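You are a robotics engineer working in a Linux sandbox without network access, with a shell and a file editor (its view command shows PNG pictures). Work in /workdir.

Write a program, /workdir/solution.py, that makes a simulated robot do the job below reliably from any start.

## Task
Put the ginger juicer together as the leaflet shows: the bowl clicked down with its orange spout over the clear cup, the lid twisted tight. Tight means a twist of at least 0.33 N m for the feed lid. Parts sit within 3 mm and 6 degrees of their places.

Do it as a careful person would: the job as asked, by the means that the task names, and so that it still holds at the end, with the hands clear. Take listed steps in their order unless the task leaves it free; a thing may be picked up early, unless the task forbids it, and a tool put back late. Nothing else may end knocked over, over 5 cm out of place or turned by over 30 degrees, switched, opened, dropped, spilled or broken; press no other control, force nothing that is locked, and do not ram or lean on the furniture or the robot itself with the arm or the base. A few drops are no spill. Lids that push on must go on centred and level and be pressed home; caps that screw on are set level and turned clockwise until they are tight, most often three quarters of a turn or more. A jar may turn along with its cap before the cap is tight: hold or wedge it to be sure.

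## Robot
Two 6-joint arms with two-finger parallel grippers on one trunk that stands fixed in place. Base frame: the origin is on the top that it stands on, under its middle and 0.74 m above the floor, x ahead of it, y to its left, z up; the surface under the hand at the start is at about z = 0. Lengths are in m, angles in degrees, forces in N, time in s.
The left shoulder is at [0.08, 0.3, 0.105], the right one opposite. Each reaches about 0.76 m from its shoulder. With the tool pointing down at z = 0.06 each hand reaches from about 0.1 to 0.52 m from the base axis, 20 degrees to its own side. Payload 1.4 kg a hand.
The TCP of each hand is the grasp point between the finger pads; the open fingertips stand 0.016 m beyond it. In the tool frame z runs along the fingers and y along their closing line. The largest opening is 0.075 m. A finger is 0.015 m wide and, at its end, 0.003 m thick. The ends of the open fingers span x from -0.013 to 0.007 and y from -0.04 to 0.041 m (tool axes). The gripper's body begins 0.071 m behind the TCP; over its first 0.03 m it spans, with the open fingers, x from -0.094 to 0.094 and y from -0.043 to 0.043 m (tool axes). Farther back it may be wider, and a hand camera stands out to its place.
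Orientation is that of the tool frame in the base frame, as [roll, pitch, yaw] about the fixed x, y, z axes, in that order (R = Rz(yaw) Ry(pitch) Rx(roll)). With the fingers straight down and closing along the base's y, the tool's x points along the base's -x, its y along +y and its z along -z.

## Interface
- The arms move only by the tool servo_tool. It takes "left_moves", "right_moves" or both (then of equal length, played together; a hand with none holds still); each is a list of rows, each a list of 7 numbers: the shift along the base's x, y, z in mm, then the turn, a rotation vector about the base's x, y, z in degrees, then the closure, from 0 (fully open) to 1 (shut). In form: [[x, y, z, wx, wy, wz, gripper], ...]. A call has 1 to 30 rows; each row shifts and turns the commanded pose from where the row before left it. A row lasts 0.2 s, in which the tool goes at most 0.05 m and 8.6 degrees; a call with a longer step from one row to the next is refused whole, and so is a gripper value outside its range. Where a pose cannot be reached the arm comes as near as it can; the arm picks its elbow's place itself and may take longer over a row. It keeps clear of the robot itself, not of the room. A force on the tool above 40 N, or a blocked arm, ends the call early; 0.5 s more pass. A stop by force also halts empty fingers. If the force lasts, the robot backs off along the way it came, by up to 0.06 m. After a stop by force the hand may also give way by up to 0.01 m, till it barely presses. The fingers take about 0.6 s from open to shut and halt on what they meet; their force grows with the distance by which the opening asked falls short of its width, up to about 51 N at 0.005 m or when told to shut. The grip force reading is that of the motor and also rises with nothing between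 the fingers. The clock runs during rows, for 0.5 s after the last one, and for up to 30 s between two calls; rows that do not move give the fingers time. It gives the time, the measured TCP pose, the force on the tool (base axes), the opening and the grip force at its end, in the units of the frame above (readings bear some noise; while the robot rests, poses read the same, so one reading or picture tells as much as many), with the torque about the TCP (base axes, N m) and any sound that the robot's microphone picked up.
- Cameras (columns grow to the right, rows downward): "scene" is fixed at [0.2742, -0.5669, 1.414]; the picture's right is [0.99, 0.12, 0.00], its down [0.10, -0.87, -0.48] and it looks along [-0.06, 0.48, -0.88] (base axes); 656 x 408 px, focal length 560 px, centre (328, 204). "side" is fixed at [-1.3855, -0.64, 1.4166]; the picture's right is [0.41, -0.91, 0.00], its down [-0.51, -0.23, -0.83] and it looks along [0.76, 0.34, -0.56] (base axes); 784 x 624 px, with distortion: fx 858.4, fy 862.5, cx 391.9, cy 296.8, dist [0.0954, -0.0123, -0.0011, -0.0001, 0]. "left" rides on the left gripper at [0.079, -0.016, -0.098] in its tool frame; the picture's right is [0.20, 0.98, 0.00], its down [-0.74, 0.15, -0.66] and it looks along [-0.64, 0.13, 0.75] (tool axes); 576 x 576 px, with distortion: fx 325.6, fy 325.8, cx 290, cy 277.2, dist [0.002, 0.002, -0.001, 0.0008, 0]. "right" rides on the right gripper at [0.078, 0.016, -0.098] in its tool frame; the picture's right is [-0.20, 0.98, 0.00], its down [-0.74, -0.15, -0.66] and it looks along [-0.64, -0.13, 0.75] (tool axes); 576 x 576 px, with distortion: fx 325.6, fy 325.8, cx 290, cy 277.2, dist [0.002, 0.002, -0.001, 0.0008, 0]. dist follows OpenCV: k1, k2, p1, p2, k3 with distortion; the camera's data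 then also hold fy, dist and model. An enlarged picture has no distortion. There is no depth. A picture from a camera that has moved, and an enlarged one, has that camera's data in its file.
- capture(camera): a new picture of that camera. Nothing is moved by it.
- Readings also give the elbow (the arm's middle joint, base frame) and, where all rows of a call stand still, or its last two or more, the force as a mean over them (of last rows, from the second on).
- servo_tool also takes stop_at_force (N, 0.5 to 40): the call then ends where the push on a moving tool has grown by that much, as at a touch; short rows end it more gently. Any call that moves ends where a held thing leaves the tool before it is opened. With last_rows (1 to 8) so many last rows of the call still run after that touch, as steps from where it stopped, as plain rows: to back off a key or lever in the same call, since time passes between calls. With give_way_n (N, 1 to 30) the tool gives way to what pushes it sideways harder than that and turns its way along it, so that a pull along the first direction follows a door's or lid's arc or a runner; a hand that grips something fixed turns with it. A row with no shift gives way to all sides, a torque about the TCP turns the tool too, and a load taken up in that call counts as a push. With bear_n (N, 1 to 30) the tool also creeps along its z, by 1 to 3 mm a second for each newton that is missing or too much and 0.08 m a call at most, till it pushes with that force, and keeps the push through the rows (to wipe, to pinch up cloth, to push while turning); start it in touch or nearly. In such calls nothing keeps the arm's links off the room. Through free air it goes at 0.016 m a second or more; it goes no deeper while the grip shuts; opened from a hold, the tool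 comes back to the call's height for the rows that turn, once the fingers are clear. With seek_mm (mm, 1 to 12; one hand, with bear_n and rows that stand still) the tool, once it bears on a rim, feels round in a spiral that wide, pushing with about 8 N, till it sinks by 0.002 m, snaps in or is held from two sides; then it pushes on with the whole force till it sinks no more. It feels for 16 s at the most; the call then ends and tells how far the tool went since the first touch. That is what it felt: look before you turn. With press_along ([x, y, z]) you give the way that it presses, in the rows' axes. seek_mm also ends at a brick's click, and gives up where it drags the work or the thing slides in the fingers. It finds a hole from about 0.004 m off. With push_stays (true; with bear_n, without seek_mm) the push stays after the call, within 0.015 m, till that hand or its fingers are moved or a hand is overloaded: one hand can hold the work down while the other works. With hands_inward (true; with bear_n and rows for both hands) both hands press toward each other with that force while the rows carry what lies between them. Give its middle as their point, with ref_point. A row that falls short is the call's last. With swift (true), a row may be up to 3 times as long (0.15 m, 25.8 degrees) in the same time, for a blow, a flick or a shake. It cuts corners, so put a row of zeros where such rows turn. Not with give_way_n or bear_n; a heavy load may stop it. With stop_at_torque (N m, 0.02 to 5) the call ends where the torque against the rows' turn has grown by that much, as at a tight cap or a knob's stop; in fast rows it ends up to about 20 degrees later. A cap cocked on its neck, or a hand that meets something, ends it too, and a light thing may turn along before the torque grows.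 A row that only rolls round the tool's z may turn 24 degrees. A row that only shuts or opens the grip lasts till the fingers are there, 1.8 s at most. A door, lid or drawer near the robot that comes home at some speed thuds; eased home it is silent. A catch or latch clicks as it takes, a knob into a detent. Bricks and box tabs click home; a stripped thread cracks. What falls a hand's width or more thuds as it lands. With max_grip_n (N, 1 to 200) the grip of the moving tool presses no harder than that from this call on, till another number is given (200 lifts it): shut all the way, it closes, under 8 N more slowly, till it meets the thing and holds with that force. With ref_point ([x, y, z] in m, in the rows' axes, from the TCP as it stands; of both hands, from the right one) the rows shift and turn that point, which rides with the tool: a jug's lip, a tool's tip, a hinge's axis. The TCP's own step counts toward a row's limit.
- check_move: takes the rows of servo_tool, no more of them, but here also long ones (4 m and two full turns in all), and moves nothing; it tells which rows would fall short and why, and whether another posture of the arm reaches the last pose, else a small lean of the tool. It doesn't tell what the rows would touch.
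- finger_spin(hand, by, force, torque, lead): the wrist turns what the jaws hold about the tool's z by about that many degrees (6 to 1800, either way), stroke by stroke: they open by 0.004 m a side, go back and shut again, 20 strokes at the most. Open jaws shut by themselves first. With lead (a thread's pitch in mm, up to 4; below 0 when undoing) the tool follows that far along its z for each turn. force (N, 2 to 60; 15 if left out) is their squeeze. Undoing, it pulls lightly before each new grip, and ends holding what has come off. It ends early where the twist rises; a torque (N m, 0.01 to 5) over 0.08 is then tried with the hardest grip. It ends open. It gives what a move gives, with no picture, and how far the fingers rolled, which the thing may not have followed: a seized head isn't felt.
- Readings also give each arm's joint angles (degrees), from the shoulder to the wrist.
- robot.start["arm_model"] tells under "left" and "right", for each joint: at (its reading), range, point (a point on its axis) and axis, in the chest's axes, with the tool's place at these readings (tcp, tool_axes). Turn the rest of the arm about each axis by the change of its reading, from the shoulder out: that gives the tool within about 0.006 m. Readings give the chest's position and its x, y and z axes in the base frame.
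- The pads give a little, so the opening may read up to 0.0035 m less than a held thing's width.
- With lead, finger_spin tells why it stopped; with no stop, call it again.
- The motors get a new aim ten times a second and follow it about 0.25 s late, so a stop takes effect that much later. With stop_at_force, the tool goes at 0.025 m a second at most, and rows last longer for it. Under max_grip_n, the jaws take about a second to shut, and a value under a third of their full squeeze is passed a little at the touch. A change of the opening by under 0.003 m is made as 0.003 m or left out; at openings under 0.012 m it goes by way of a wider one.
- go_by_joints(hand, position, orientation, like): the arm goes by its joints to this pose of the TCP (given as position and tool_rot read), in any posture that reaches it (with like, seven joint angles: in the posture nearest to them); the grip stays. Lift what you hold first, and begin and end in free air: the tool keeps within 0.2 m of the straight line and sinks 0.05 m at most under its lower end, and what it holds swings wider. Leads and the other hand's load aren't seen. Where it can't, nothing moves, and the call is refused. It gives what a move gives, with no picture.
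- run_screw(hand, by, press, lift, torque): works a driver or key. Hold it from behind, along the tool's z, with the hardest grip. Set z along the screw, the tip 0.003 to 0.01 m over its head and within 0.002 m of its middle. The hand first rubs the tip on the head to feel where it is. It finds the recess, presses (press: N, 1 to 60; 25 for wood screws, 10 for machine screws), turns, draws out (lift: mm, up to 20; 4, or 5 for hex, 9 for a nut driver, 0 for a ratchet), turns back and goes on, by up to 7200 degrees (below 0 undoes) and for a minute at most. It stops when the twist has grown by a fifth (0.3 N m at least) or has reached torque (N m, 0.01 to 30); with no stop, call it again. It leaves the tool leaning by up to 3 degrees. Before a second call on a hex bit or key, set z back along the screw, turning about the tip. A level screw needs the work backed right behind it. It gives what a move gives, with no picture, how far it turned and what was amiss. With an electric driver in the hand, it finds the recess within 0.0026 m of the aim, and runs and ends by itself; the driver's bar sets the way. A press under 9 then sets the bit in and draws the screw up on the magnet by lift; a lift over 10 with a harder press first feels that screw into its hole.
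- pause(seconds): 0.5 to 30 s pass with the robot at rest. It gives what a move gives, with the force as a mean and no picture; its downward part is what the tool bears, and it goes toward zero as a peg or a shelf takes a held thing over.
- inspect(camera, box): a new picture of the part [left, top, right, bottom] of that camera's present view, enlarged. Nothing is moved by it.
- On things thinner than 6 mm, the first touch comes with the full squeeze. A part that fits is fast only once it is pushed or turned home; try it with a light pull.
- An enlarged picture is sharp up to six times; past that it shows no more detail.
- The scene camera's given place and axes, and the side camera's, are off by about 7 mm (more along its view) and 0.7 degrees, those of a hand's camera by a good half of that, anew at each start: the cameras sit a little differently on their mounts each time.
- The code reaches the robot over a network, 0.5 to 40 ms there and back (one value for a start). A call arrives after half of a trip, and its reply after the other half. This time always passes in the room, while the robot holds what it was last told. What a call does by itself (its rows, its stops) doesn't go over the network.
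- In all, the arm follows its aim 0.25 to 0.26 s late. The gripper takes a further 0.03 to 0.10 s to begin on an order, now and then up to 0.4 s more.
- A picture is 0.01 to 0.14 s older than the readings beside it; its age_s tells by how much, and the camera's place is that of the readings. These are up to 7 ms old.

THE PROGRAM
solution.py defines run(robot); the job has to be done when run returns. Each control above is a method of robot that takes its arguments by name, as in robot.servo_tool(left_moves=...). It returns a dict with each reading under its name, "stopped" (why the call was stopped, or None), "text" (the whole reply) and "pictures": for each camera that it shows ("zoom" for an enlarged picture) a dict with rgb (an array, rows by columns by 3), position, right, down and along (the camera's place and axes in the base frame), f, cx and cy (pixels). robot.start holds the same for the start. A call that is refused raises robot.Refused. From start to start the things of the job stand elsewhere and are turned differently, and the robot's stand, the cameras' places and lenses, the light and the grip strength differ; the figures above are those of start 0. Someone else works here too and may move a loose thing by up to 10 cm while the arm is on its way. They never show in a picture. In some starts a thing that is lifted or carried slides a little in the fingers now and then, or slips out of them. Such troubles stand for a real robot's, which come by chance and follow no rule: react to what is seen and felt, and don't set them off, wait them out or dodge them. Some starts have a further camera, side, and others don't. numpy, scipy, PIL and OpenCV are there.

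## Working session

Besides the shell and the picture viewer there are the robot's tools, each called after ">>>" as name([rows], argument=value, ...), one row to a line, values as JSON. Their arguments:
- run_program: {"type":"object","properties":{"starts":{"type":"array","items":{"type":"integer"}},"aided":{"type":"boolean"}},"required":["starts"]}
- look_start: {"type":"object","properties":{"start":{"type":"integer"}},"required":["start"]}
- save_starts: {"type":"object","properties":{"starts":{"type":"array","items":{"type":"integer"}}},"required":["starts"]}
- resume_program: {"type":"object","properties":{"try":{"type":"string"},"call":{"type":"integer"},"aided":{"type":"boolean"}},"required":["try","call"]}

Start 0 reads:
time: 0.0
left_position: [0.3975, 0.2944, 0.1172]
left_tool_rot: [-179.4, -0.2, -179.6]
left_wrist_force: [-0.2, 0.3, 0.1]
left_moment: [0.01, -0.01, -0.01]
left_width: 0.0749
left_finger_force: 0.0
left_joint angles: [0.5, 24.8, 0.0, 76.2, 79.3, 89.4, 0.9]
left_elbow: [0.191, 0.2991, 0.3451]
right_position: [0.3978, -0.295, 0.1251]
right_tool_rot: [179.4, -0.6, 179.8]
right_wrist_force: [0.7, 0.1, -0.4]
right_moment: [0.04, 0.0, 0.04]
right_width: 0.0749
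right_finger_force: 0.1
right_joint angles: [0.5, 25.4, 0.0, 73.5, 81.7, 89.4, 0.7]
right_elbow: [0.1931, -0.299, 0.344]
chest position: [-0.0001, 0.0, 0.105]
chest axes: [[1.0, 0.0, 0.0], [0.0, 1.0, 0.0], [0.0, 0.0, 1.0]]
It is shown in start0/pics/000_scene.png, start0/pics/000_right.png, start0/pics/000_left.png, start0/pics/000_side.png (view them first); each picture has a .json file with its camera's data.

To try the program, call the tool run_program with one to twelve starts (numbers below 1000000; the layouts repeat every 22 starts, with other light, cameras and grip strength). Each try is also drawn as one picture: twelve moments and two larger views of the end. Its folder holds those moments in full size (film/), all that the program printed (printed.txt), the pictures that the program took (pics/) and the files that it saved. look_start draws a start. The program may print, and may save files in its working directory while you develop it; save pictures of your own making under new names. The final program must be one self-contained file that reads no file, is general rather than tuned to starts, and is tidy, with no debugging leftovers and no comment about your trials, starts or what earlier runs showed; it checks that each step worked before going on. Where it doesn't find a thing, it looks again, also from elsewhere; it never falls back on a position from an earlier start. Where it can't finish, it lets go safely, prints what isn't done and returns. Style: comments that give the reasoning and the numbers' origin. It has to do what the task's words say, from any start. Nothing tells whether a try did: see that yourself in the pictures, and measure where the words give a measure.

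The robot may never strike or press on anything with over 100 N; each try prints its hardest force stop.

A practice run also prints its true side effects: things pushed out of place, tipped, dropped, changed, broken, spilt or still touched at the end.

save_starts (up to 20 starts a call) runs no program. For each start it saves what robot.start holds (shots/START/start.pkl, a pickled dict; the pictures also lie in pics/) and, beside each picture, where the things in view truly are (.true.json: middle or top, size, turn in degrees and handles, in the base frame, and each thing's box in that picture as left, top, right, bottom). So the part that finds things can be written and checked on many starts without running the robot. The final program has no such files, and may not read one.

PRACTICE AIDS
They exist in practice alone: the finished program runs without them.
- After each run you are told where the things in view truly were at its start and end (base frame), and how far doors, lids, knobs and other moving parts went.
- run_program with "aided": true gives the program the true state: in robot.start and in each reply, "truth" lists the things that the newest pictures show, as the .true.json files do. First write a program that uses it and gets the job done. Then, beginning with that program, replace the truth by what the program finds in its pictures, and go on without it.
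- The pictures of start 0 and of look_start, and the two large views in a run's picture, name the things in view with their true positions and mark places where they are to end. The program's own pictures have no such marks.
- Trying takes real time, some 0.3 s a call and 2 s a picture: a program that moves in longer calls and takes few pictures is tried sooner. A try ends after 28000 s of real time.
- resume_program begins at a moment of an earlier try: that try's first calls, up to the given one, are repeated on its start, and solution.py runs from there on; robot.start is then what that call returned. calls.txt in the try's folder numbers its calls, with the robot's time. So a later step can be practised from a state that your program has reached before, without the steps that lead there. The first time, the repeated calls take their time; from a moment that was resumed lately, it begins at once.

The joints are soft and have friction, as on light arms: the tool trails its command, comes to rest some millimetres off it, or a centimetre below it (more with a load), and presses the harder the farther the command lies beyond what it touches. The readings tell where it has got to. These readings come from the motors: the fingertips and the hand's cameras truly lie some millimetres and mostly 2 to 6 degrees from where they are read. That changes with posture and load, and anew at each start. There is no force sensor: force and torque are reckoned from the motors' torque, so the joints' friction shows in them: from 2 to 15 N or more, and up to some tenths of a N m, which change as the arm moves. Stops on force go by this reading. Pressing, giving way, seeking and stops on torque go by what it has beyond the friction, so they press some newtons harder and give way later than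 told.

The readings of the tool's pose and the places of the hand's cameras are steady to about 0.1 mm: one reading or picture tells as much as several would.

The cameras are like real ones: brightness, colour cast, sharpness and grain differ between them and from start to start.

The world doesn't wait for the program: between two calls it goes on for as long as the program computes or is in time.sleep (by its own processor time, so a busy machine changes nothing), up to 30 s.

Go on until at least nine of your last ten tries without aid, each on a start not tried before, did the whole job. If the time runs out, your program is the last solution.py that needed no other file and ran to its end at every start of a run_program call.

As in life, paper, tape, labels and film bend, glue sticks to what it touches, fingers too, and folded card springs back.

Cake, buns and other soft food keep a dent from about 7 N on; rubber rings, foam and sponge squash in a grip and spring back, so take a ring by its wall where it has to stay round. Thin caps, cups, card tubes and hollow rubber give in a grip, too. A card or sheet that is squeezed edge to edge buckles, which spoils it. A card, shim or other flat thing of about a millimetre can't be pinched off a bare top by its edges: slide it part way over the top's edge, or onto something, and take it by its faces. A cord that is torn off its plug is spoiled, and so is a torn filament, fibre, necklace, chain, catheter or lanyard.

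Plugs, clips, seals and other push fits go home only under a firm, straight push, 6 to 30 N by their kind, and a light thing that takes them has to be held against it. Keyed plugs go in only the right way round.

```bash
cd /workdir; ls -laR . | head -50; for f in start0/pics/*.json; do echo $f; cat $f; echo; done; nproc; python3 -c "import cv2, scipy, numpy; print(cv2.__version__, scipy.__version__, numpy.__version__)"
```

```text
.:
total 16
drwxr-xr-x  4 agent agent 4096 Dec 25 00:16 .
drwxr-xr-x 22 root  root  4096 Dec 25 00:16 ..
drwxr-xr-x  2 agent agent 4096 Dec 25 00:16 pics
drwxr-xr-x  3 agent agent 4096 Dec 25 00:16 start0

./pics:
total 8
drwxr-xr-x 2 agent agent 4096 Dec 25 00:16 .
drwxr-xr-x 4 agent agent 4096 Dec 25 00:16 ..

./start0:
total 12
drwxr-xr-x 3 agent agent 4096 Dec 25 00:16 .
drwxr-xr-x 4 agent agent 4096 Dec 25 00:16 ..
drwxr-xr-x 2 agent agent 4096 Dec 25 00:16 pics

./start0/pics:
total 1900
drwxr-xr-x 2 agent agent   4096 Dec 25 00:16 .
drwxr-xr-x 3 agent agent   4096 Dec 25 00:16 ..
-rw-r--r-- 1 agent agent    274 Jan  1  1970 000_left.json
-rw-r--r-- 1 agent agent 439196 Jan  1  1970 000_left.png
-rw-r--r-- 1 agent agent    274 Jan  1  1970 000_right.json
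-rw-r--r-- 1 agent agent 348248 Jan  1  1970 000_right.png
-rw-r--r-- 1 agent agent    197 Jan  1  1970 000_scene.json
-rw-r--r-- 1 agent agent 408053 Jan  1  1970 000_scene.png
-rw-r--r-- 1 agent agent    278 Jan  1  1970 000_side.json
-rw-r--r-- 1 agent agent 714668 Jan  1  1970 000_side.png
start0/pics/000_left.json
{"position": [0.3205, 0.2788, 0.2154], "right": [-0.2091, 0.9779, -0.0099], "down": [0.7407, 0.1649, 0.6513], "along": [0.6385, 0.1288, -0.7588], "f": 325.6, "cx": 290.0, "cy": 277.2, "fy": 325.8, "dist": [0.002, 0.002, -0.001, 0.0008, 0], "model": "radial", "age_s": 0.077}
start0/pics/000_right.json
{"position": [0.3199, -0.2791, 0.2234], "right": [0.2072, 0.9783, 0.0078], "down": [0.7454, -0.163, 0.6463], "along": [0.6335, -0.1281, -0.7631], "f": 325.6, "cx": 290.0, "cy": 277.2, "fy": 325.8, "dist": [0.002, 0.002, -0.001, 0.0008, 0], "model": "radial", "age_s": 0.086}
start0/pics/000_scene.json
{"position": [0.2742, -0.5669, 1.414], "right": [0.9929, 0.1186, 0.0], "down": [0.1039, -0.8699, -0.4821], "along": [-0.0572, 0.4787, -0.8761], "f": 560.5, "cx": 328.0, "cy": 204.0, "age_s": 0.083}
start0/pics/000_side.json
{"position": [-1.3855, -0.64, 1.4166], "right": [0.4131, -0.9107, 0.0], "down": [-0.5087, -0.2307, -0.8295], "along": [0.7554, 0.3426, -0.5586], "f": 858.4, "cx": 391.9, "cy": 296.8, "fy": 862.5, "dist": [0.0954, -0.0123, -0.0011, -0.0001, 0], "model": "radial", "age_s": 0.081}
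2
4.12.0 1.16.1 2.3.5
```

View /workdir/start0/pics/000_scene.png

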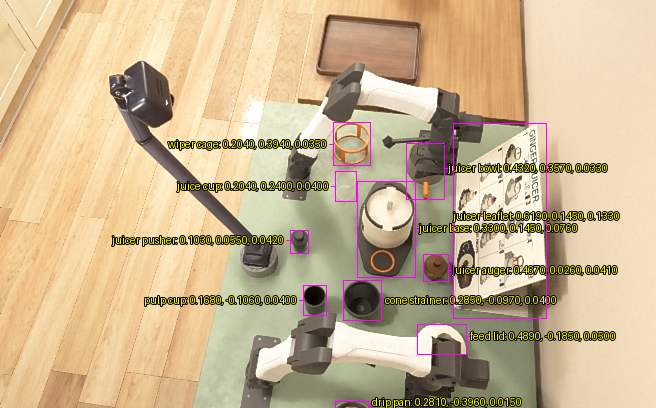

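View /workdir/start0/pics/000_right.png

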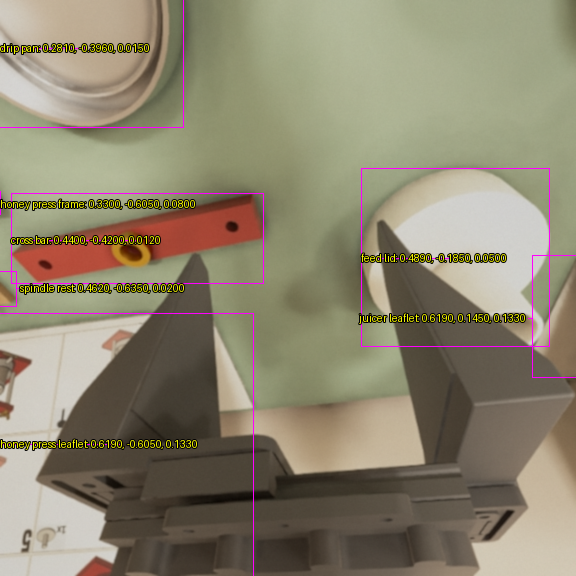

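View /workdir/start0/pics/000_left.png

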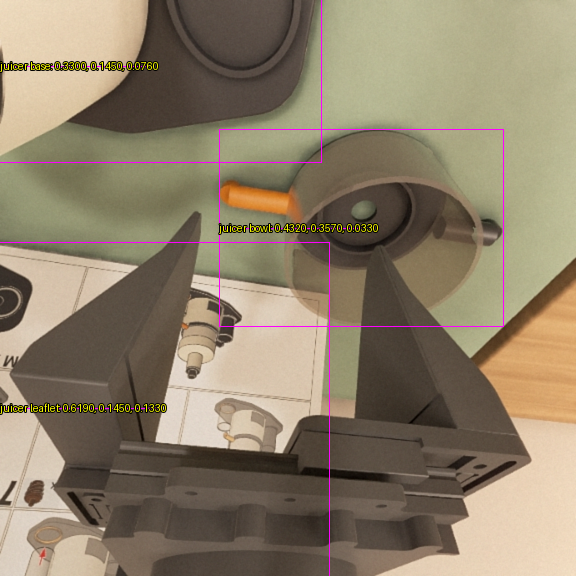

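View /workdir/start0/pics/000_side.png

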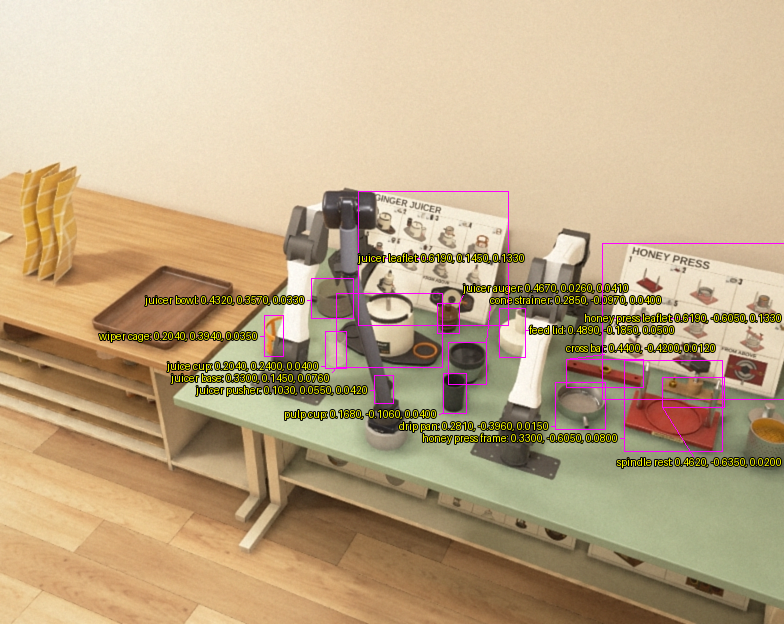

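>>> save_starts(starts=[0,1,2,3,4,5,6,7,8,9,10,11,12,13,14,15,16,17,18,19])

```text
shots/0: start.pkl, pics/000_scene.true.json, pics/000_right.true.json, pics/000_left.true.json, pics/000_side.true.json
shots/1: start.pkl, pics/000_scene.true.json, pics/000_right.true.json, pics/000_left.true.json, pics/000_side.true.json
shots/2: start.pkl, pics/000_scene.true.json, pics/000_right.true.json, pics/000_left.true.json, pics/000_side.true.json
shots/3: start.pkl, pics/000_scene.true.json, pics/000_right.true.json, pics/000_left.true.json, pics/000_side.true.json
shots/4: start.pkl, pics/000_scene.true.json, pics/000_right.true.json, pics/000_left.true.json, pics/000_side.true.json
shots/5: start.pkl, pics/000_scene.true.json, pics/000_right.true.json, pics/000_left.true.json, pics/000_side.true.json
shots/6: start.pkl, pics/000_scene.true.json, pics/000_right.true.json, pics/000_left.true.json, pics/000_side.true.json
shots/7: start.pkl, pics/000_scene.true.json, pics/000_right.true.json, pics/000_left.true.json, pics/000_side.true.json
shots/8: start.pkl, pics/000_scene.true.json, pics/000_right.true.json, pics/000_left.true.json, pics/000_side.true.json
shots/9: start.pkl, pics/000_scene.true.json, pics/000_right.true.json, pics/000_left.true.json, pics/000_side.true.json
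shots/10: start.pkl, pics/000_scene.true.json, pics/000_right.true.json, pics/000_left.true.json, pics/000_side.true.json
shots/11: start.pkl, pics/000_scene.true.json, pics/000_right.true.json, pics/000_left.true.json, pics/000_side.true.json
shots/12: start.pkl, pics/000_scene.true.json, pics/000_right.true.json, pics/000_left.true.json, pics/000_side.true.json
shots/13: start.pkl, pics/000_scene.true.json, pics/000_right.true.json, pics/000_left.true.json, pics/000_side.true.json
shots/14: start.pkl, pics/000_scene.true.json, pics/000_right.true.json, pics/000_left.true.json, pics/000_side.true.json
shots/15: start.pkl, pics/000_scene.true.json, pics/000_right.true.json, pics/000_left.true.json, pics/000_side.true.json
shots/16: start.pkl, pics/000_scene.true.json, pics/000_right.true.json, pics/000_left.true.json, pics/000_side.true.json
shots/17: start.pkl, pics/000_scene.true.json, pics/000_right.true.json, pics/000_left.true.json, pics/000_side.true.json
shots/18: start.pkl, pics/000_scene.true.json, pics/000_right.true.json, pics/000_left.true.json, pics/000_side.true.json
shots/19: start.pkl, pics/000_scene.true.json, pics/000_right.true.json, pics/000_left.true.json, pics/000_side.true.json
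```

```bash
cd /workdir; cat > solution.py <<'EOF'
import pickle
def run(robot):
    print(robot.start.keys())
    print(robot.start['text'] if 'text' in robot.start else '')
    print(robot.start['arm_model'])
    for box in ([450,120,550,220],[450,170,550,270],[450,220,550,320],[350,170,430,290]):
        r = robot.inspect(camera='scene', box=box)
        print(r['text'])
    for box in ([355,185,510,330],[355,185,440,260],[430,195,515,270],[355,250,440,330],[430,260,515,335]):
        r = robot.inspect(camera='side', box=box)
        print(r['text'])
EOF
```

```text
(no output)
```

>>> run_program(starts=[0], aided=true)

```text
start 0: the program ran to its end; ended at 0 s after 9 calls; force stops 0; side effects: none; picture: runs/002_start0/film.png
truly, at the start (base frame, m): pulp cup middle [0.168, -0.106, 0.04], turned -41.0 degrees; juice cup middle [0.204, 0.24, 0.04], turned -98.0 degrees; wiper cage middle [0.204, 0.394, 0.035], turned 160.0 degrees; cone strainer middle [0.285, -0.097, 0.04], turned -77.0 degrees; juicer auger middle [0.467, 0.026, 0.041], turned -99.0 degrees; juicer pusher middle [0.103, 0.055, 0.042], turned 109.0 degrees; juicer bowl middle [0.432, 0.357, 0.033], turned -88.0 degrees; feed lid middle [0.489, -0.185, 0.05], turned 1.0 degrees; cross bar middle [0.44, -0.42, 0.012], turned -87.0 degrees; juicer base middle [0.33, 0.145, 0.076], turned -90.0 degrees; drip pan middle [0.281, -0.396, 0.015], turned -65.0 degrees; juicer leaflet middle [0.619, 0.145, 0.133], turned -90.0 degrees; honey press frame middle [0.33, -0.605, 0.08], turned -90.0 degrees; spindle rest middle [0.462, -0.635, 0.02], turned -90.0 degrees; honey press leaflet middle [0.619, -0.605, 0.133], turned -90.0 degrees
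truly, at the end (base frame, m): pulp cup middle [0.168, -0.106, 0.04], turned -41.0 degrees; juice cup middle [0.204, 0.24, 0.04], turned -98.0 degrees; wiper cage middle [0.204, 0.394, 0.035], turned 160.0 degrees; cone strainer middle [0.285, -0.097, 0.04], turned -77.0 degrees; juicer auger middle [0.467, 0.026, 0.041], turned -99.0 degrees; juicer pusher middle [0.103, 0.055, 0.042], turned 109.0 degrees; juicer bowl middle [0.432, 0.357, 0.033], turned -88.0 degrees; feed lid middle [0.489, -0.185, 0.05], turned 1.0 degrees; cross bar middle [0.44, -0.42, 0.012], turned -87.0 degrees; juicer base middle [0.33, 0.145, 0.076], turned -90.0 degrees; drip pan middle [0.281, -0.396, 0.015], turned -65.0 degrees; juicer leaflet middle [0.619, 0.145, 0.133], turned -90.0 degrees; honey press frame middle [0.33, -0.605, 0.08], turned -90.0 degrees; spindle rest middle [0.462, -0.635, 0.02], turned -90.0 degrees; honey press leaflet middle [0.619, -0.605, 0.133], turned -90.0 degrees
_position: [0.3975, 0.2944, 0.1172]
left_tool_rot: [-179.4, -0.2, -179.6]
left_wrist_force: [-0.2, 0.3, 0.1]
left_moment: [0.01, -0.01, -0.01]
left_width: 0.0749
left_finger_force: 0.0
left_joint angles: [0.5, 24.8, 0.0, 76.2, 79.3, 89.4, 0.9]
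left_elbow: [0.191, 0.2991, 0.3451]
right_position: [0.3978, -0.295, 0.1251]
right_tool_rot: [179.4, -0.6, 179.8]
right_wrist_force: [0.7, 0.1, -0.4]
right_moment: [0.04, 0.0, 0.04]
right_width: 0.0749
right_finger_force: 0.1
right_joint angles: [0.5, 25.4, 0.0, 73.5, 81.7, 89.4, 0.7]
right_elbow: [0.1931, -0.299, 0.344]
chest position: [-0.0001, 0.0, 0.105]
chest axes: [[1.0, 0.0, 0.0], [0.0, 1.0, 0.0], [0.0, 0.0, 1.0]]
{'left': {'at': [0.53, 24.76, 0.0, 76.15, 79.33, 89.37, 0.9], 'range': [[-148.0, 173.0], [-88.0, 118.0], [0.0, 0.0], [2.0, 175.0], [-88.0, 88.0], [2.0, 178.0], [-118.0, 118.0]], 'point': [[0.06, 0.3, -0.0409], [0.08, 0.2998, 0.0], [0.08, 0.2998, 0.0], [0.1906, 0.2988, 0.2398], [0.4425, 0.2965, 0.2523], [0.4817, 0.2961, 0.1782], [0.442, 0.2961, 0.143]], 'axis': [[0.0, 0.0, -1.0], [0.0092, 1.0, 0.0], [0.0, 0.0, 0.0], [0.0092, 1.0, 0.0], [0.0092, 1.0, 0.0], [1.0, -0.0092, -0.0041], [0.0042, 0.011, 0.9999]], 'slides': [False, False, False, False, False, False, False], 'tcp': [0.3975, 0.2944, 0.0122], 'tool_axes': [[-1.0, -0.0065, 0.0043], [-0.0065, 0.9999, -0.011], [-0.0042, -0.011, -0.9999]]}, 'right': {'at': [0.45, 25.4, 0.0, 73.54, 81.7, 89.41, 0.7], 'range': [[-148.0, 173.0], [-88.0, 118.0], [0.0, 0.0], [2.0, 175.0], [-88.0, 88.0], [2.0, 178.0], [-118.0, 118.0]], 'point': [[0.06, -0.3, -0.0409], [0.08, -0.2998, 0.0], [0.08, -0.2998, 0.0], [0.1932, -0.2989, 0.2385], [0.4446, -0.2969, 0.2597], [0.4833, -0.2966, 0.1853], [0.4434, -0.2966, 0.1504]], 'axis': [[0.0, 0.0, 1.0], [-0.0079, 1.0, 0.0], [0.0, 0.0, 0.0], [-0.0079, 1.0, 0.0], [-0.0079, 1.0, 0.0], [-0.9999, -0.0079, 0.0112], [-0.0113, 0.0103, -0.9999]], 'slides': [False, False, False, False, False, False, False], 'tcp': [0.3979, -0.2951, 0.0199], 'tool_axes': [[-0.9999, 0.0043, 0.0113], [0.0044, 0.9999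, 0.0102], [-0.0113, 0.0103, -0.9999]]}}
4.08 times; it has an f, cx and cy of its own
4.08 times; it has an f, cx and cy of its own
4.08 times; it has an f, cx and cy of its own
3.40 times; it has an f, cx and cy of its own
4.37 times; it has an f, cx and cy of its own
8.46 times; it has an f, cx and cy of its own
8.45 times; it has an f, cx and cy of its own
7.91 times; it has an f, cx and cy of its own
8.43 times; it has an f, cx and cy of its own
```

```bash
cd /workdir; ls -R runs/002_start0 | head -50; head -c 1500 runs/002_start0/printed.txt; cat shots/0/pics/000_scene.true.json; ls shots/*/pics | head -40
```

```text
runs/002_start0:
calls.txt
film
film.png
pics
printed.txt
solution.py

runs/002_start0/film:
00_0s.png
01_0s.png
02_0s.png
03_0s.png
04_0s.png
05_0s.png
06_0s.png
07_0s.png
08_0s.png
09_0s.png
10_0s.png
11_0s.png

runs/002_start0/pics:
000_left.json
000_left.png
000_right.json
000_right.png
000_scene.json
000_scene.png
000_side.json
000_side.png
001_zoom.json
001_zoom.png
002_zoom.json
002_zoom.png
003_zoom.json
003_zoom.png
004_zoom.json
004_zoom.png
005_zoom.json
005_zoom.png
006_zoom.json
006_zoom.png
007_zoom.json
007_zoom.png
008_zoom.json
008_zoom.png
009_zoom.json
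009_zoom.png
dict_keys(['stopped', 'text', 'time', 'left_position', 'left_tool_rot', 'left_wrist_force', 'left_moment', 'left_width', 'left_finger_force', 'left_joint angles', 'left_elbow', 'right_position', 'right_tool_rot', 'right_wrist_force', 'right_moment', 'right_width', 'right_finger_force', 'right_joint angles', 'right_elbow', 'chest position', 'chest axes', 'truth', 'pictures', 'arm_model'])
time: 0.0
left_position: [0.3975, 0.2944, 0.1172]
left_tool_rot: [-179.4, -0.2, -179.6]
left_wrist_force: [-0.2, 0.3, 0.1]
left_moment: [0.01, -0.01, -0.01]
left_width: 0.0749
left_finger_force: 0.0
left_joint angles: [0.5, 24.8, 0.0, 76.2, 79.3, 89.4, 0.9]
left_elbow: [0.191, 0.2991, 0.3451]
right_position: [0.3978, -0.295, 0.1251]
right_tool_rot: [179.4, -0.6, 179.8]
right_wrist_force: [0.7, 0.1, -0.4]
right_moment: [0.04, 0.0, 0.04]
right_width: 0.0749
right_finger_force: 0.1
right_joint angles: [0.5, 25.4, 0.0, 73.5, 81.7, 89.4, 0.7]
right_elbow: [0.1931, -0.299, 0.344]
chest position: [-0.0001, 0.0, 0.105]
chest axes: [[1.0, 0.0, 0.0], [0.0, 1.0, 0.0], [0.0, 0.0, 1.0]]
{'left': {'at': [0.53, 24.76, 0.0, 76.15, 79.33, 89.37, 0.9], 'range': [[-148.0, 173.0], [-88.0, 118.0], [0.0, 0.0], [2.0, 175.0], [-88.0, 88.0], [2.0, 178.0], [-118.0, 118.0]], 'point': [[0.06, 0.3, -0.0409], [0.08, 0.2998, 0.0], [0.08, 0.2998, 0.0], [0.1906, 0.2988, 0.2398], [0.4425, 0.2965, 0.2523], [0.4817, 0.2961, 0.1782], [0.442, 0.2961, 0.143]], 'axis': [[0.0, 0.0, -1.0], [0.0092, 1.0, 0.0], [0.0, 0.0, 0.0], [0.0092{"time_s": 0.0, "things": [{"name": "pulp cup", "centre": [0.168, -0.106, 0.04], "size": [0.057, 0.056, 0.08], "yaw": -41.0, "tilt": 0, "foot_top_z": [0.0, 0.08], "box": [303, 285, 326, 315]}, {"name": "juice cup", "centre": [0.204, 0.24, 0.04], "size": [0.057, 0.056, 0.08], "yaw": -98.0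, "tilt": 0, "foot_top_z": [0.0, 0.08], "box": [335, 171, 356, 201]}, {"name": "wiper cage", "centre": [0.204, 0.394, 0.035], "size": [0.108, 0.108, 0.07], "yaw": 160.0, "tilt": 0, "foot_top_z": [0.0, 0.07], "box": [333, 122, 370, 165]}, {"name": "cone strainer", "centre": [0.285, -0.097, 0.04], "size": [0.094, 0.094, 0.08], "yaw": -77.0, "tilt": 0, "foot_top_z": [0.0, 0.08], "box": [343, 280, 381, 320]}, {"name": "juicer auger", "centre": [0.467, 0.026, 0.041], "size": [0.066, 0.066, 0.082], "yaw": -99.0, "tilt": 0, "foot_top_z": [0.0, 0.082], "box": [423, 254, 448, 281]}, {"name": "juicer pusher", "centre": [0.103, 0.055, 0.042], "size": [0.048, 0.048, 0.083], "yaw": 109.0, "tilt": 0, "foot_top_z": [0.0, 0.083], "box": [290, 230, 308, 253]}, {"name": "juicer bowl", "centre": [0.432, 0.357, 0.033], "size": [0.213, 0.116, 0.066], "yaw": -88.0, "tilt": 0, "foot_top_z": [0.0, 0.066], "box": [406, 143, 444, 199]}, {"name": "feed lid", "centre": [0.489, -0.185, 0.05], "size": [0.125, 0.125, 0.1], "yaw": 1.0, "tilt": 0, "foot_top_z": [0.0, 0.1], "box": [417, 324, 466, 354]}, {"name": "cross bar", "centre": [0.44, -0.42, 0.012], "size": [0.194, 0.03, 0.024], "yaw": -87.0, "tilt": 0, "foot_top_z": [0.0, 0.024]}, {"name": "juicer base", "centre": [0.33, 0.145, 0.076], "size": [0.292, 0.152, 0.151], "yaw": -90.0, "tilt": 0, "foot_top_z": [0.0, 0.151], "box": [357, 181, 415, 277]}, {"name": "drip pan", "centre": [0.281, -0.396, 0.015], "size": [0.116, 0.146, 0.03], "yaw": -65.0, "tilt": 0, "foot_top_z": [0.0, 0.03], "box": [335, 401, 368, 408]}, {"name": "juicer leaflet", "centre": [0.619, 0.145, 0.133], "size": [0.42, 0.193, 0.265], "yaw": -90.0, "tilt": 0, "foot_top_z": [0.0, 0.265], "box": [453, 123, 546, 318]}, {"name": "honey press frame", "centre": [0.33, -0.605, 0.08], "size":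 [0.2, 0.135, 0.16], "yaw": -90.0, "tilt": 0, "foot_top_z": [0.0, 0.16]}, {"name": "spindle rest", "centre": [0.462, -0.635, 0.02], "size": [0.14, 0.044, 0.04], "yaw": -90.0, "tilt": 0, "foot_top_z": [0.0, 0.04]}, {"name": "honey press leaflet", "centre": [0.619, -0.605, 0.133], "size": [0.42, 0.193, 0.265], "yaw": -90.0, "tilt": 0, "foot_top_z": [0.0, 0.265]}]}shots/0/pics:
000_left.json
000_left.png
000_left.true.json
000_right.json
000_right.png
000_right.true.json
000_scene.json
000_scene.png
000_scene.true.json
000_side.json
000_side.png
000_side.true.json

shots/1/pics:
000_left.json
000_left.png
000_left.true.json
000_right.json
000_right.png
000_right.true.json
000_scene.json
000_scene.png
000_scene.true.json
000_side.json
000_side.png
000_side.true.json

shots/10/pics:
000_left.json
000_left.png
000_left.true.json
000_right.json
000_right.png
000_right.true.json
000_scene.json
000_scene.png
000_scene.true.json
000_side.json
000_side.png
```

View /workdir/runs/002_start0/pics/005_zoom.png

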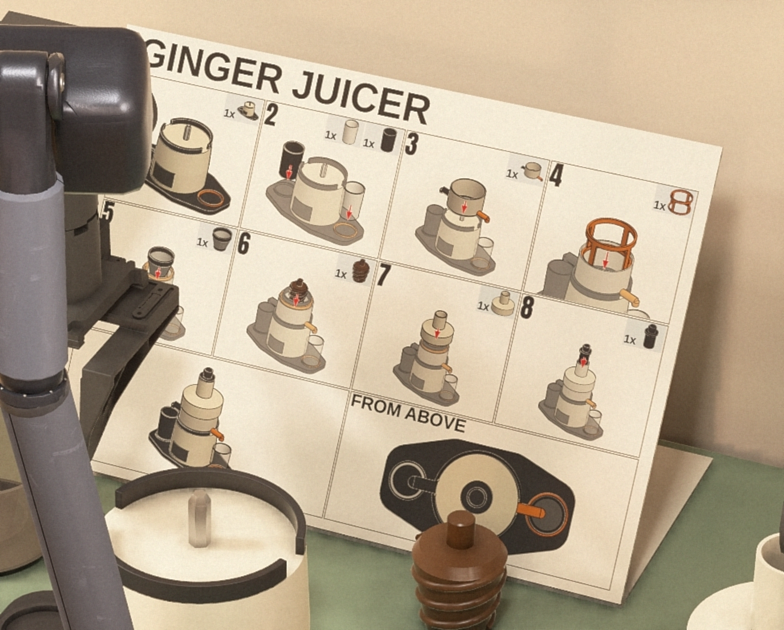

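View /workdir/runs/002_start0/pics/002_zoom.png

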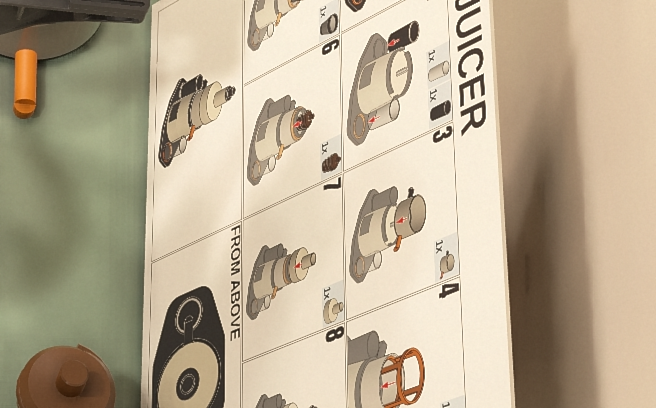

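View /workdir/runs/002_start0/pics/004_zoom.png

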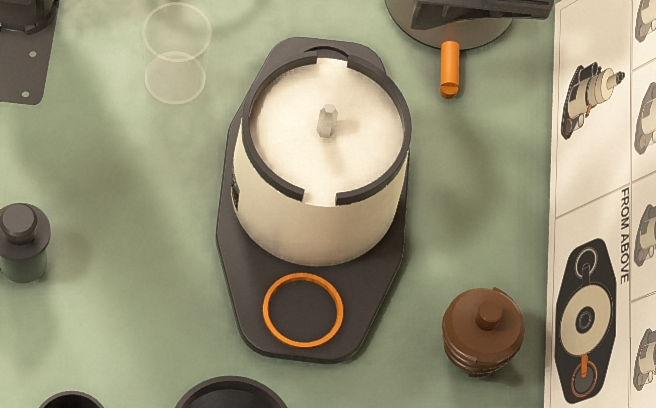

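View /workdir/runs/002_start0/film.png

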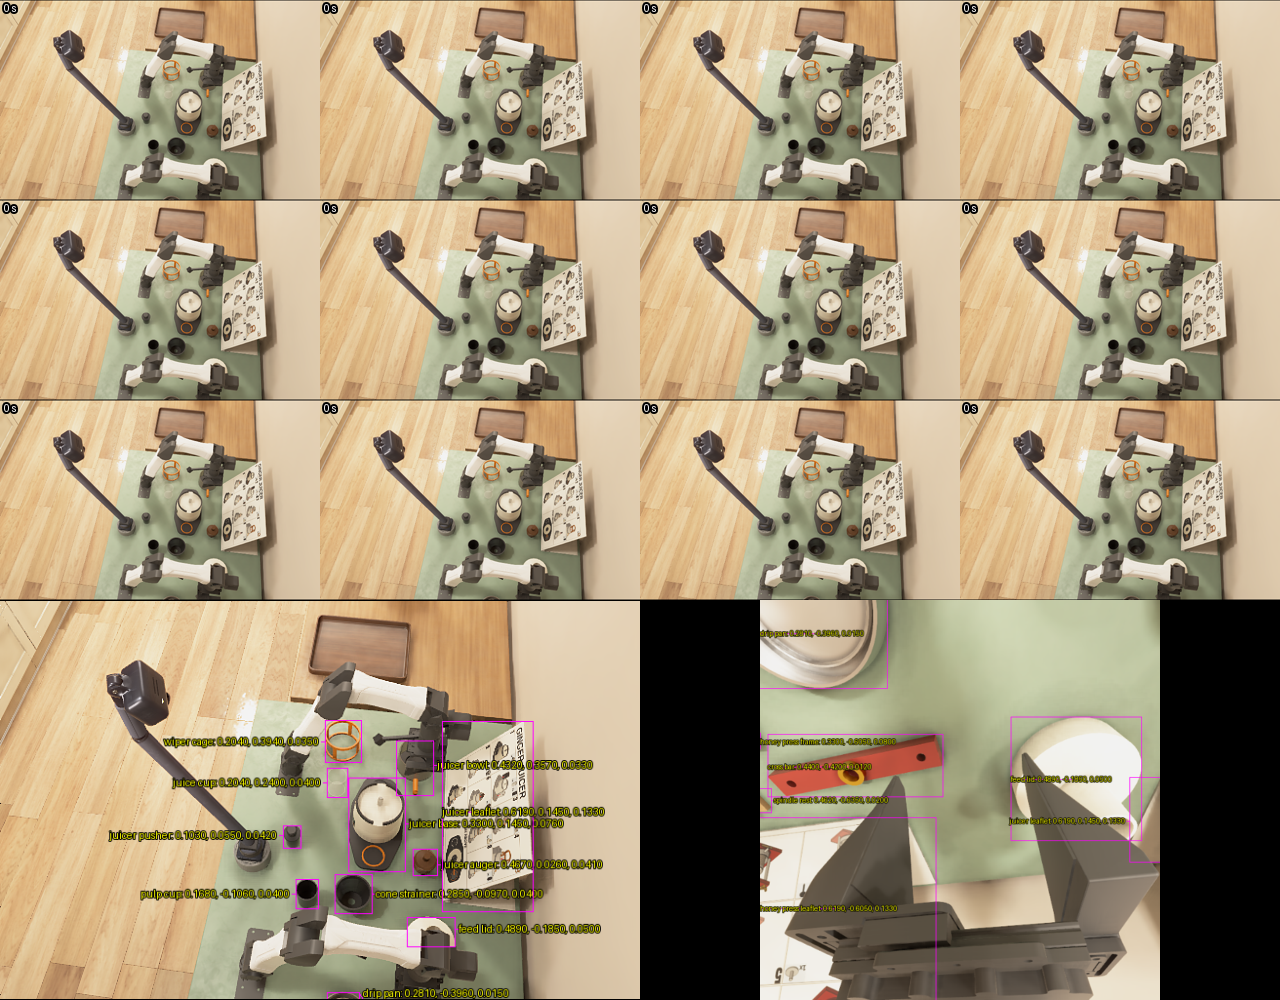

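```bash
cd /workdir; cat > /tmp/a.py <<'EOF'
import json, pickle, numpy as np, cv2, glob
ims=[]
for s in range(20):
    st=pickle.load(open(f'shots/{s}/start.pkl','rb'))
    things={}
    for f in glob.glob(f'shots/{s}/pics/*.true.json'):
        for t in json.load(open(f))['things']:
            things[t['name']]=t
    p=st['pictures']
    print(s, list(p), 'scene',np.round(p['scene']['position'],2), p['scene']['rgb'].shape, round(p['scene']['f']), np.round(p['scene']['along'],2), st['left_position'], st['right_position'], p['left']['rgb'].shape, p['left']['f'])
    print('    ', '; '.join(f"{n}: {t['centre'][0]:.2f},{t['centre'][1]:.2f},{t['yaw']:.0f}" for n,t in sorted(things.items()) if n in ('pulp cup','juice cup','wiper cage','cone strainer','juicer auger','juicer pusher','juicer bowl','feed lid','juicer base','juicer leaflet')))
    im=p['scene']['rgb'][...,::-1].copy()
    im=cv2.resize(im,(656,408))
    cv2.putText(im,str(s),(10,30),0,1,(0,0,255),2)
    ims.append(im)
for k in range(0,20,6):
    x=ims[k:k+6]
    while len(x)<6: x.append(np.zeros_like(x[0]))
    cv2.imwrite(f'/tmp/m{k//6}.png',np.vstack([np.hstack(x[i:i+2]) for i in (0,2,4)]))
EOF
python3 /tmp/a.py
```

```text
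0 ['scene', 'right', 'left', 'side'] scene [ 0.27 -0.57  1.41] (408, 656, 3) 560 [-0.06  0.48 -0.88] [0.3975, 0.2944, 0.1172] [0.3978, -0.295, 0.1251] (576, 576, 3) 325.6
     cone strainer: 0.28,-0.10,-77; feed lid: 0.49,-0.18,1; juice cup: 0.20,0.24,-98; juicer auger: 0.47,0.03,-99; juicer base: 0.33,0.14,-90; juicer bowl: 0.43,0.36,-88; juicer leaflet: 0.62,0.14,-90; juicer pusher: 0.10,0.06,109; pulp cup: 0.17,-0.11,-41; wiper cage: 0.20,0.39,160
1 ['scene', 'right', 'left', 'side'] scene [-0.09 -0.01  0.62] (408, 656, 3) 304 [ 0.5  -0.08 -0.86] [0.3971, 0.2942, 0.1171] [0.3971, -0.294, 0.1246] (576, 576, 3) 325.6
     cone strainer: 0.21,-0.29,-125; feed lid: 0.53,-0.37,64; juice cup: 0.18,0.14,43; juicer auger: 0.46,-0.08,-171; juicer base: 0.33,-0.06,-90; juicer bowl: 0.48,0.25,171; juicer leaflet: 0.62,-0.06,-90; juicer pusher: 0.12,-0.02,-128; pulp cup: 0.11,-0.12,-80; wiper cage: 0.25,0.25,-176
2 ['scene', 'right', 'left', 'side'] scene [-1.   -0.68  1.52] (408, 656, 3) 560 [ 0.6   0.44 -0.67] [0.3972, 0.294, 0.1169] [0.397, -0.2938, 0.1248] (576, 576, 3) 325.6
     cone strainer: 0.29,-0.09,-36; feed lid: 0.52,-0.19,31; juice cup: 0.11,0.02,-98; juicer auger: 0.47,0.07,-97; juicer base: 0.33,0.14,-90; juicer bowl: 0.43,0.36,-89; juicer leaflet: 0.62,0.14,-90; juicer pusher: 0.16,0.17,131; pulp cup: 0.47,0.19,-79; wiper cage: 0.19,0.40,-12
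3 ['scene', 'right', 'left', 'side'] scene [-1.44 -0.56  1.51] (408, 656, 3) 560 [ 0.74  0.3  -0.6 ] [0.398, 0.2939, 0.1232] [0.3972, -0.2948, 0.1204] (576, 576, 3) 325.6
     cone strainer: 0.27,-0.20,-90; feed lid: 0.42,-0.23,-67; juice cup: 0.16,0.03,-139; juicer auger: 0.46,-0.10,-85; juicer base: 0.33,0.04,-90; juicer bowl: 0.42,0.30,-82; juicer leaflet: 0.62,0.04,-90; juicer pusher: 0.15,0.16,-96; pulp cup: 0.10,-0.17,-23; wiper cage: 0.25,0.34,155
4 ['scene', 'right', 'left', 'side'] scene [-1.37 -0.71  1.3 ] (408, 656, 3) 560 [ 0.76  0.4  -0.52] [0.3976, 0.2941, 0.1185] [0.3974, -0.2937, 0.1257] (576, 576, 3) 325.6
     cone strainer: 0.17,-0.13,104; feed lid: 0.38,-0.12,117; juice cup: 0.18,0.33,80; juicer auger: 0.46,0.10,83; juicer base: 0.33,0.14,-90; juicer bowl: 0.43,0.39,-81; juicer leaflet: 0.62,0.14,-90; juicer pusher: 0.18,0.23,10; pulp cup: 0.09,0.08,106; wiper cage: 0.20,0.45,97
5 ['scene', 'right', 'left', 'side'] scene [-0.36 -0.77  1.59] (408, 656, 3) 560 [ 0.35  0.42 -0.83] [0.3976, 0.2948, 0.1385] [0.3975, -0.2941, 0.1323] (576, 576, 3) 325.6
     cone strainer: 0.21,-0.31,-83; feed lid: 0.41,-0.36,129; juice cup: 0.14,-0.05,-126; juicer auger: 0.46,-0.03,9; juicer base: 0.33,-0.06,-90; juicer bowl: 0.39,0.18,-87; juicer leaflet: 0.62,-0.06,-90; juicer pusher: 0.13,0.04,-6; pulp cup: 0.16,-0.20,40; wiper cage: 0.13,0.15,133
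6 ['scene', 'right', 'left', 'side'] scene [-1.56 -0.53  1.46] (408, 656, 3) 560 [ 0.77  0.29 -0.56] [0.3972, 0.2938, 0.1171] [0.3976, -0.2945, 0.1249] (576, 576, 3) 325.6
     cone strainer: 0.18,-0.18,-171; feed lid: 0.43,-0.12,82; juice cup: 0.14,0.19,160; juicer auger: 0.46,0.09,-11; juicer base: 0.33,0.14,-90; juicer bowl: 0.41,0.40,-70; juicer leaflet: 0.62,0.14,-90; juicer pusher: 0.16,0.04,45; pulp cup: 0.12,-0.07,-20; wiper cage: 0.22,0.42,130
7 ['scene', 'right', 'left', 'side'] scene [-0.09  0.    0.62] (408, 656, 3) 290 [ 0.46  0.01 -0.89] [0.3951, 0.294, 0.1267] [0.3978, -0.2936, 0.1165] (576, 576, 3) 325.6
     cone strainer: 0.08,-0.15,-108; feed lid: 0.41,-0.29,155; juice cup: 0.22,0.26,29; juicer auger: 0.46,-0.03,84; juicer base: 0.33,0.04,-90; juicer bowl: 0.41,0.32,99; juicer leaflet: 0.62,0.04,-90; juicer pusher: 0.47,0.14,-133; pulp cup: 0.19,-0.16,-173; wiper cage: 0.13,0.10,-100
8 ['scene', 'right', 'left', 'side'] scene [-0.09 -0.    0.62] (408, 656, 3) 266 [ 0.47 -0.02 -0.88] [0.397, 0.2939, 0.1174] [0.3984, -0.2942, 0.1246] (576, 576, 3) 325.6
     cone strainer: 0.24,-0.31,168; feed lid: 0.43,-0.42,159; juice cup: 0.13,0.12,-76; juicer auger: 0.46,-0.21,179; juicer base: 0.33,-0.06,-90; juicer bowl: 0.43,0.17,-78; juicer leaflet: 0.62,-0.06,-90; juicer pusher: 0.24,0.14,114; pulp cup: 0.14,-0.08,179; wiper cage: 0.26,0.27,-59
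9 ['scene', 'right', 'left', 'side'] scene [-0.41 -0.68  1.52] (408, 656, 3) 560 [ 0.41  0.42 -0.81] [0.398, 0.2929, 0.1168] [0.3984, -0.2947, 0.1246] (576, 576, 3) 325.6
     cone strainer: 0.17,-0.17,-75; feed lid: 0.40,-0.11,129; juice cup: 0.18,0.13,-101; juicer auger: 0.47,0.08,178; juicer base: 0.33,0.14,-90; juicer bowl: 0.42,0.39,-80; juicer leaflet: 0.62,0.14,-90; juicer pusher: 0.14,-0.05,81; pulp cup: 0.25,-0.06,169; wiper cage: 0.25,0.42,75
10 ['scene', 'right', 'left', 'side'] scene [-1.3  -0.68  1.5 ] (408, 656, 3) 560 [ 0.73  0.31 -0.61] [0.3969, 0.2942, 0.1177] [0.3977, -0.2942, 0.125] (576, 576, 3) 325.6
     cone strainer: 0.27,-0.20,-90; feed lid: 0.46,-0.29,-102; juice cup: 0.17,0.12,-105; juicer auger: 0.46,-0.09,-77; juicer base: 0.33,0.04,-90; juicer bowl: 0.44,0.30,-90; juicer leaflet: 0.62,0.04,-90; juicer pusher: 0.11,-0.11,124; pulp cup: 0.36,-0.17,-89; wiper cage: 0.28,0.30,-84
11 ['scene', 'right', 'left', 'side'] scene [-0.58 -0.75  1.58] (408, 656, 3) 560 [ 0.49  0.38 -0.78] [0.3971, 0.2937, 0.1177] [0.3978, -0.2946, 0.1252] (576, 576, 3) 325.6
     cone strainer: 0.19,-0.26,112; feed lid: 0.38,-0.32,-172; juice cup: 0.17,0.17,-84; juicer auger: 0.47,-0.00,-92; juicer base: 0.33,0.04,-90; juicer bowl: 0.42,0.27,-87; juicer leaflet: 0.62,0.04,-90; juicer pusher: 0.21,-0.07,-99; pulp cup: 0.10,-0.10,-75; wiper cage: 0.25,0.31,58
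12 ['scene', 'right', 'left', 'side'] scene [-1.92 -0.74  1.56] (408, 656, 3) 560 [ 0.79  0.32 -0.52] [0.397, 0.2942, 0.1138] [0.3984, -0.2942, 0.125] (576, 576, 3) 325.6
     cone strainer: 0.23,-0.08,-109; feed lid: 0.49,-0.15,-99; juice cup: 0.10,0.04,-43; juicer auger: 0.34,-0.13,96; juicer base: 0.33,0.14,-90; juicer bowl: 0.41,0.40,-77; juicer leaflet: 0.62,0.14,-90; juicer pusher: 0.20,0.19,-87; pulp cup: 0.21,0.04,3; wiper cage: 0.16,0.44,128
13 ['scene', 'right', 'left', 'side'] scene [-0.09 -0.01  0.62] (408, 656, 3) 290 [ 0.44 -0.06 -0.9 ] [0.3971, 0.2936, 0.1173] [0.3969, -0.2941, 0.1249] (576, 576, 3) 325.6
     cone strainer: 0.19,-0.36,32; feed lid: 0.41,-0.38,-102; juice cup: 0.15,0.20,64; juicer auger: 0.46,-0.18,-90; juicer base: 0.33,-0.06,-90; juicer bowl: 0.41,0.20,-168; juicer leaflet: 0.61,-0.12,-91; juicer pusher: 0.20,-0.07,105; pulp cup: 0.03,-0.12,77; wiper cage: 0.13,0.05,-175
14 ['scene', 'right', 'left', 'side'] scene [-0.09  0.02  0.62] (408, 656, 3) 256 [ 0.51  0.11 -0.86] [0.3979, 0.2938, 0.1168] [0.3982, -0.2942, 0.1246] (576, 576, 3) 325.6
     cone strainer: 0.23,-0.23,144; feed lid: 0.44,-0.29,-143; juice cup: 0.16,0.21,-8; juicer auger: 0.47,-0.11,-103; juicer base: 0.33,0.04,-90; juicer bowl: 0.43,0.27,-78; juicer leaflet: 0.62,0.04,-90; juicer pusher: 0.13,0.08,-38; pulp cup: 0.12,-0.07,-118; wiper cage: 0.26,0.34,108
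15 ['scene', 'right', 'left', 'side'] scene [-1.49 -0.95  1.12] (408, 656, 3) 560 [ 0.82  0.39 -0.42] [0.3972, 0.2944, 0.1176] [0.3975, -0.2947, 0.1249] (576, 576, 3) 325.6
     cone strainer: 0.22,-0.29,166; feed lid: 0.50,-0.39,126; juice cup: 0.26,0.16,-87; juicer auger: 0.46,-0.12,-88; juicer base: 0.33,-0.06,-90; juicer bowl: 0.43,0.19,-93; juicer leaflet: 0.62,-0.06,-90; juicer pusher: 0.19,-0.03,-81; pulp cup: 0.07,-0.09,36; wiper cage: 0.29,0.26,0
16 ['scene', 'right', 'left', 'side'] scene [-0.23 -0.83  1.49] (408, 656, 3) 560 [ 0.3   0.48 -0.83] [0.3973, 0.2935, 0.1179] [0.3978, -0.2937, 0.1245] (576, 576, 3) 325.6
     cone strainer: 0.23,-0.38,7; feed lid: 0.43,-0.39,85; juice cup: 0.17,-0.01,165; juicer auger: 0.46,-0.17,-87; juicer base: 0.33,-0.06,-90; juicer bowl: 0.38,0.25,-96; juicer leaflet: 0.61,-0.02,-89; juicer pusher: 0.15,0.10,-126; pulp cup: 0.14,-0.17,105; wiper cage: 0.20,0.24,161
17 ['scene', 'right', 'left', 'side'] scene [-1.54 -0.78  1.04] (408, 656, 3) 560 [ 0.82  0.42 -0.39] [0.3954, 0.2945, 0.1206] [0.3985, -0.295, 0.1266] (576, 576, 3) 325.6
     cone strainer: 0.13,-0.07,134; feed lid: 0.49,-0.16,154; juice cup: 0.16,0.33,106; juicer auger: 0.46,0.02,-94; juicer base: 0.33,0.14,-90; juicer bowl: 0.43,0.46,-174; juicer leaflet: 0.61,0.16,-90; juicer pusher: 0.45,0.13,91; pulp cup: 0.09,0.10,38; wiper cage: 0.17,0.46,-33
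18 ['scene', 'right', 'left', 'side'] scene [-2.   -0.56  0.97] (408, 656, 3) 560 [ 0.9   0.3  -0.33] [0.3969, 0.2935, 0.1154] [0.3989, -0.2936, 0.1246] (576, 576, 3) 325.6
     cone strainer: 0.21,-0.21,-128; feed lid: 0.50,-0.16,-82; juice cup: 0.19,0.23,-5; juicer auger: 0.47,-0.00,-100; juicer base: 0.33,0.14,-90; juicer bowl: 0.43,0.37,-78; juicer leaflet: 0.62,0.14,-90; juicer pusher: 0.19,-0.06,-69; pulp cup: 0.17,0.09,179; wiper cage: 0.18,0.43,130
19 ['scene', 'right', 'left', 'side'] scene [-0.62 -0.81  1.6 ] (408, 656, 3) 560 [ 0.48  0.41 -0.78] [0.3977, 0.2938, 0.1103] [0.3979, -0.2946, 0.1255] (576, 576, 3) 325.6
     cone strainer: 0.26,-0.33,37; feed lid: 0.44,-0.40,4; juice cup: 0.06,-0.12,-18; juicer auger: 0.47,-0.22,-80; juicer base: 0.33,-0.06,-90; juicer bowl: 0.41,0.17,-90; juicer leaflet: 0.62,-0.06,-90; juicer pusher: 0.14,-0.01,155; pulp cup: 0.18,-0.13,16; wiper cage: 0.10,0.13,141
```

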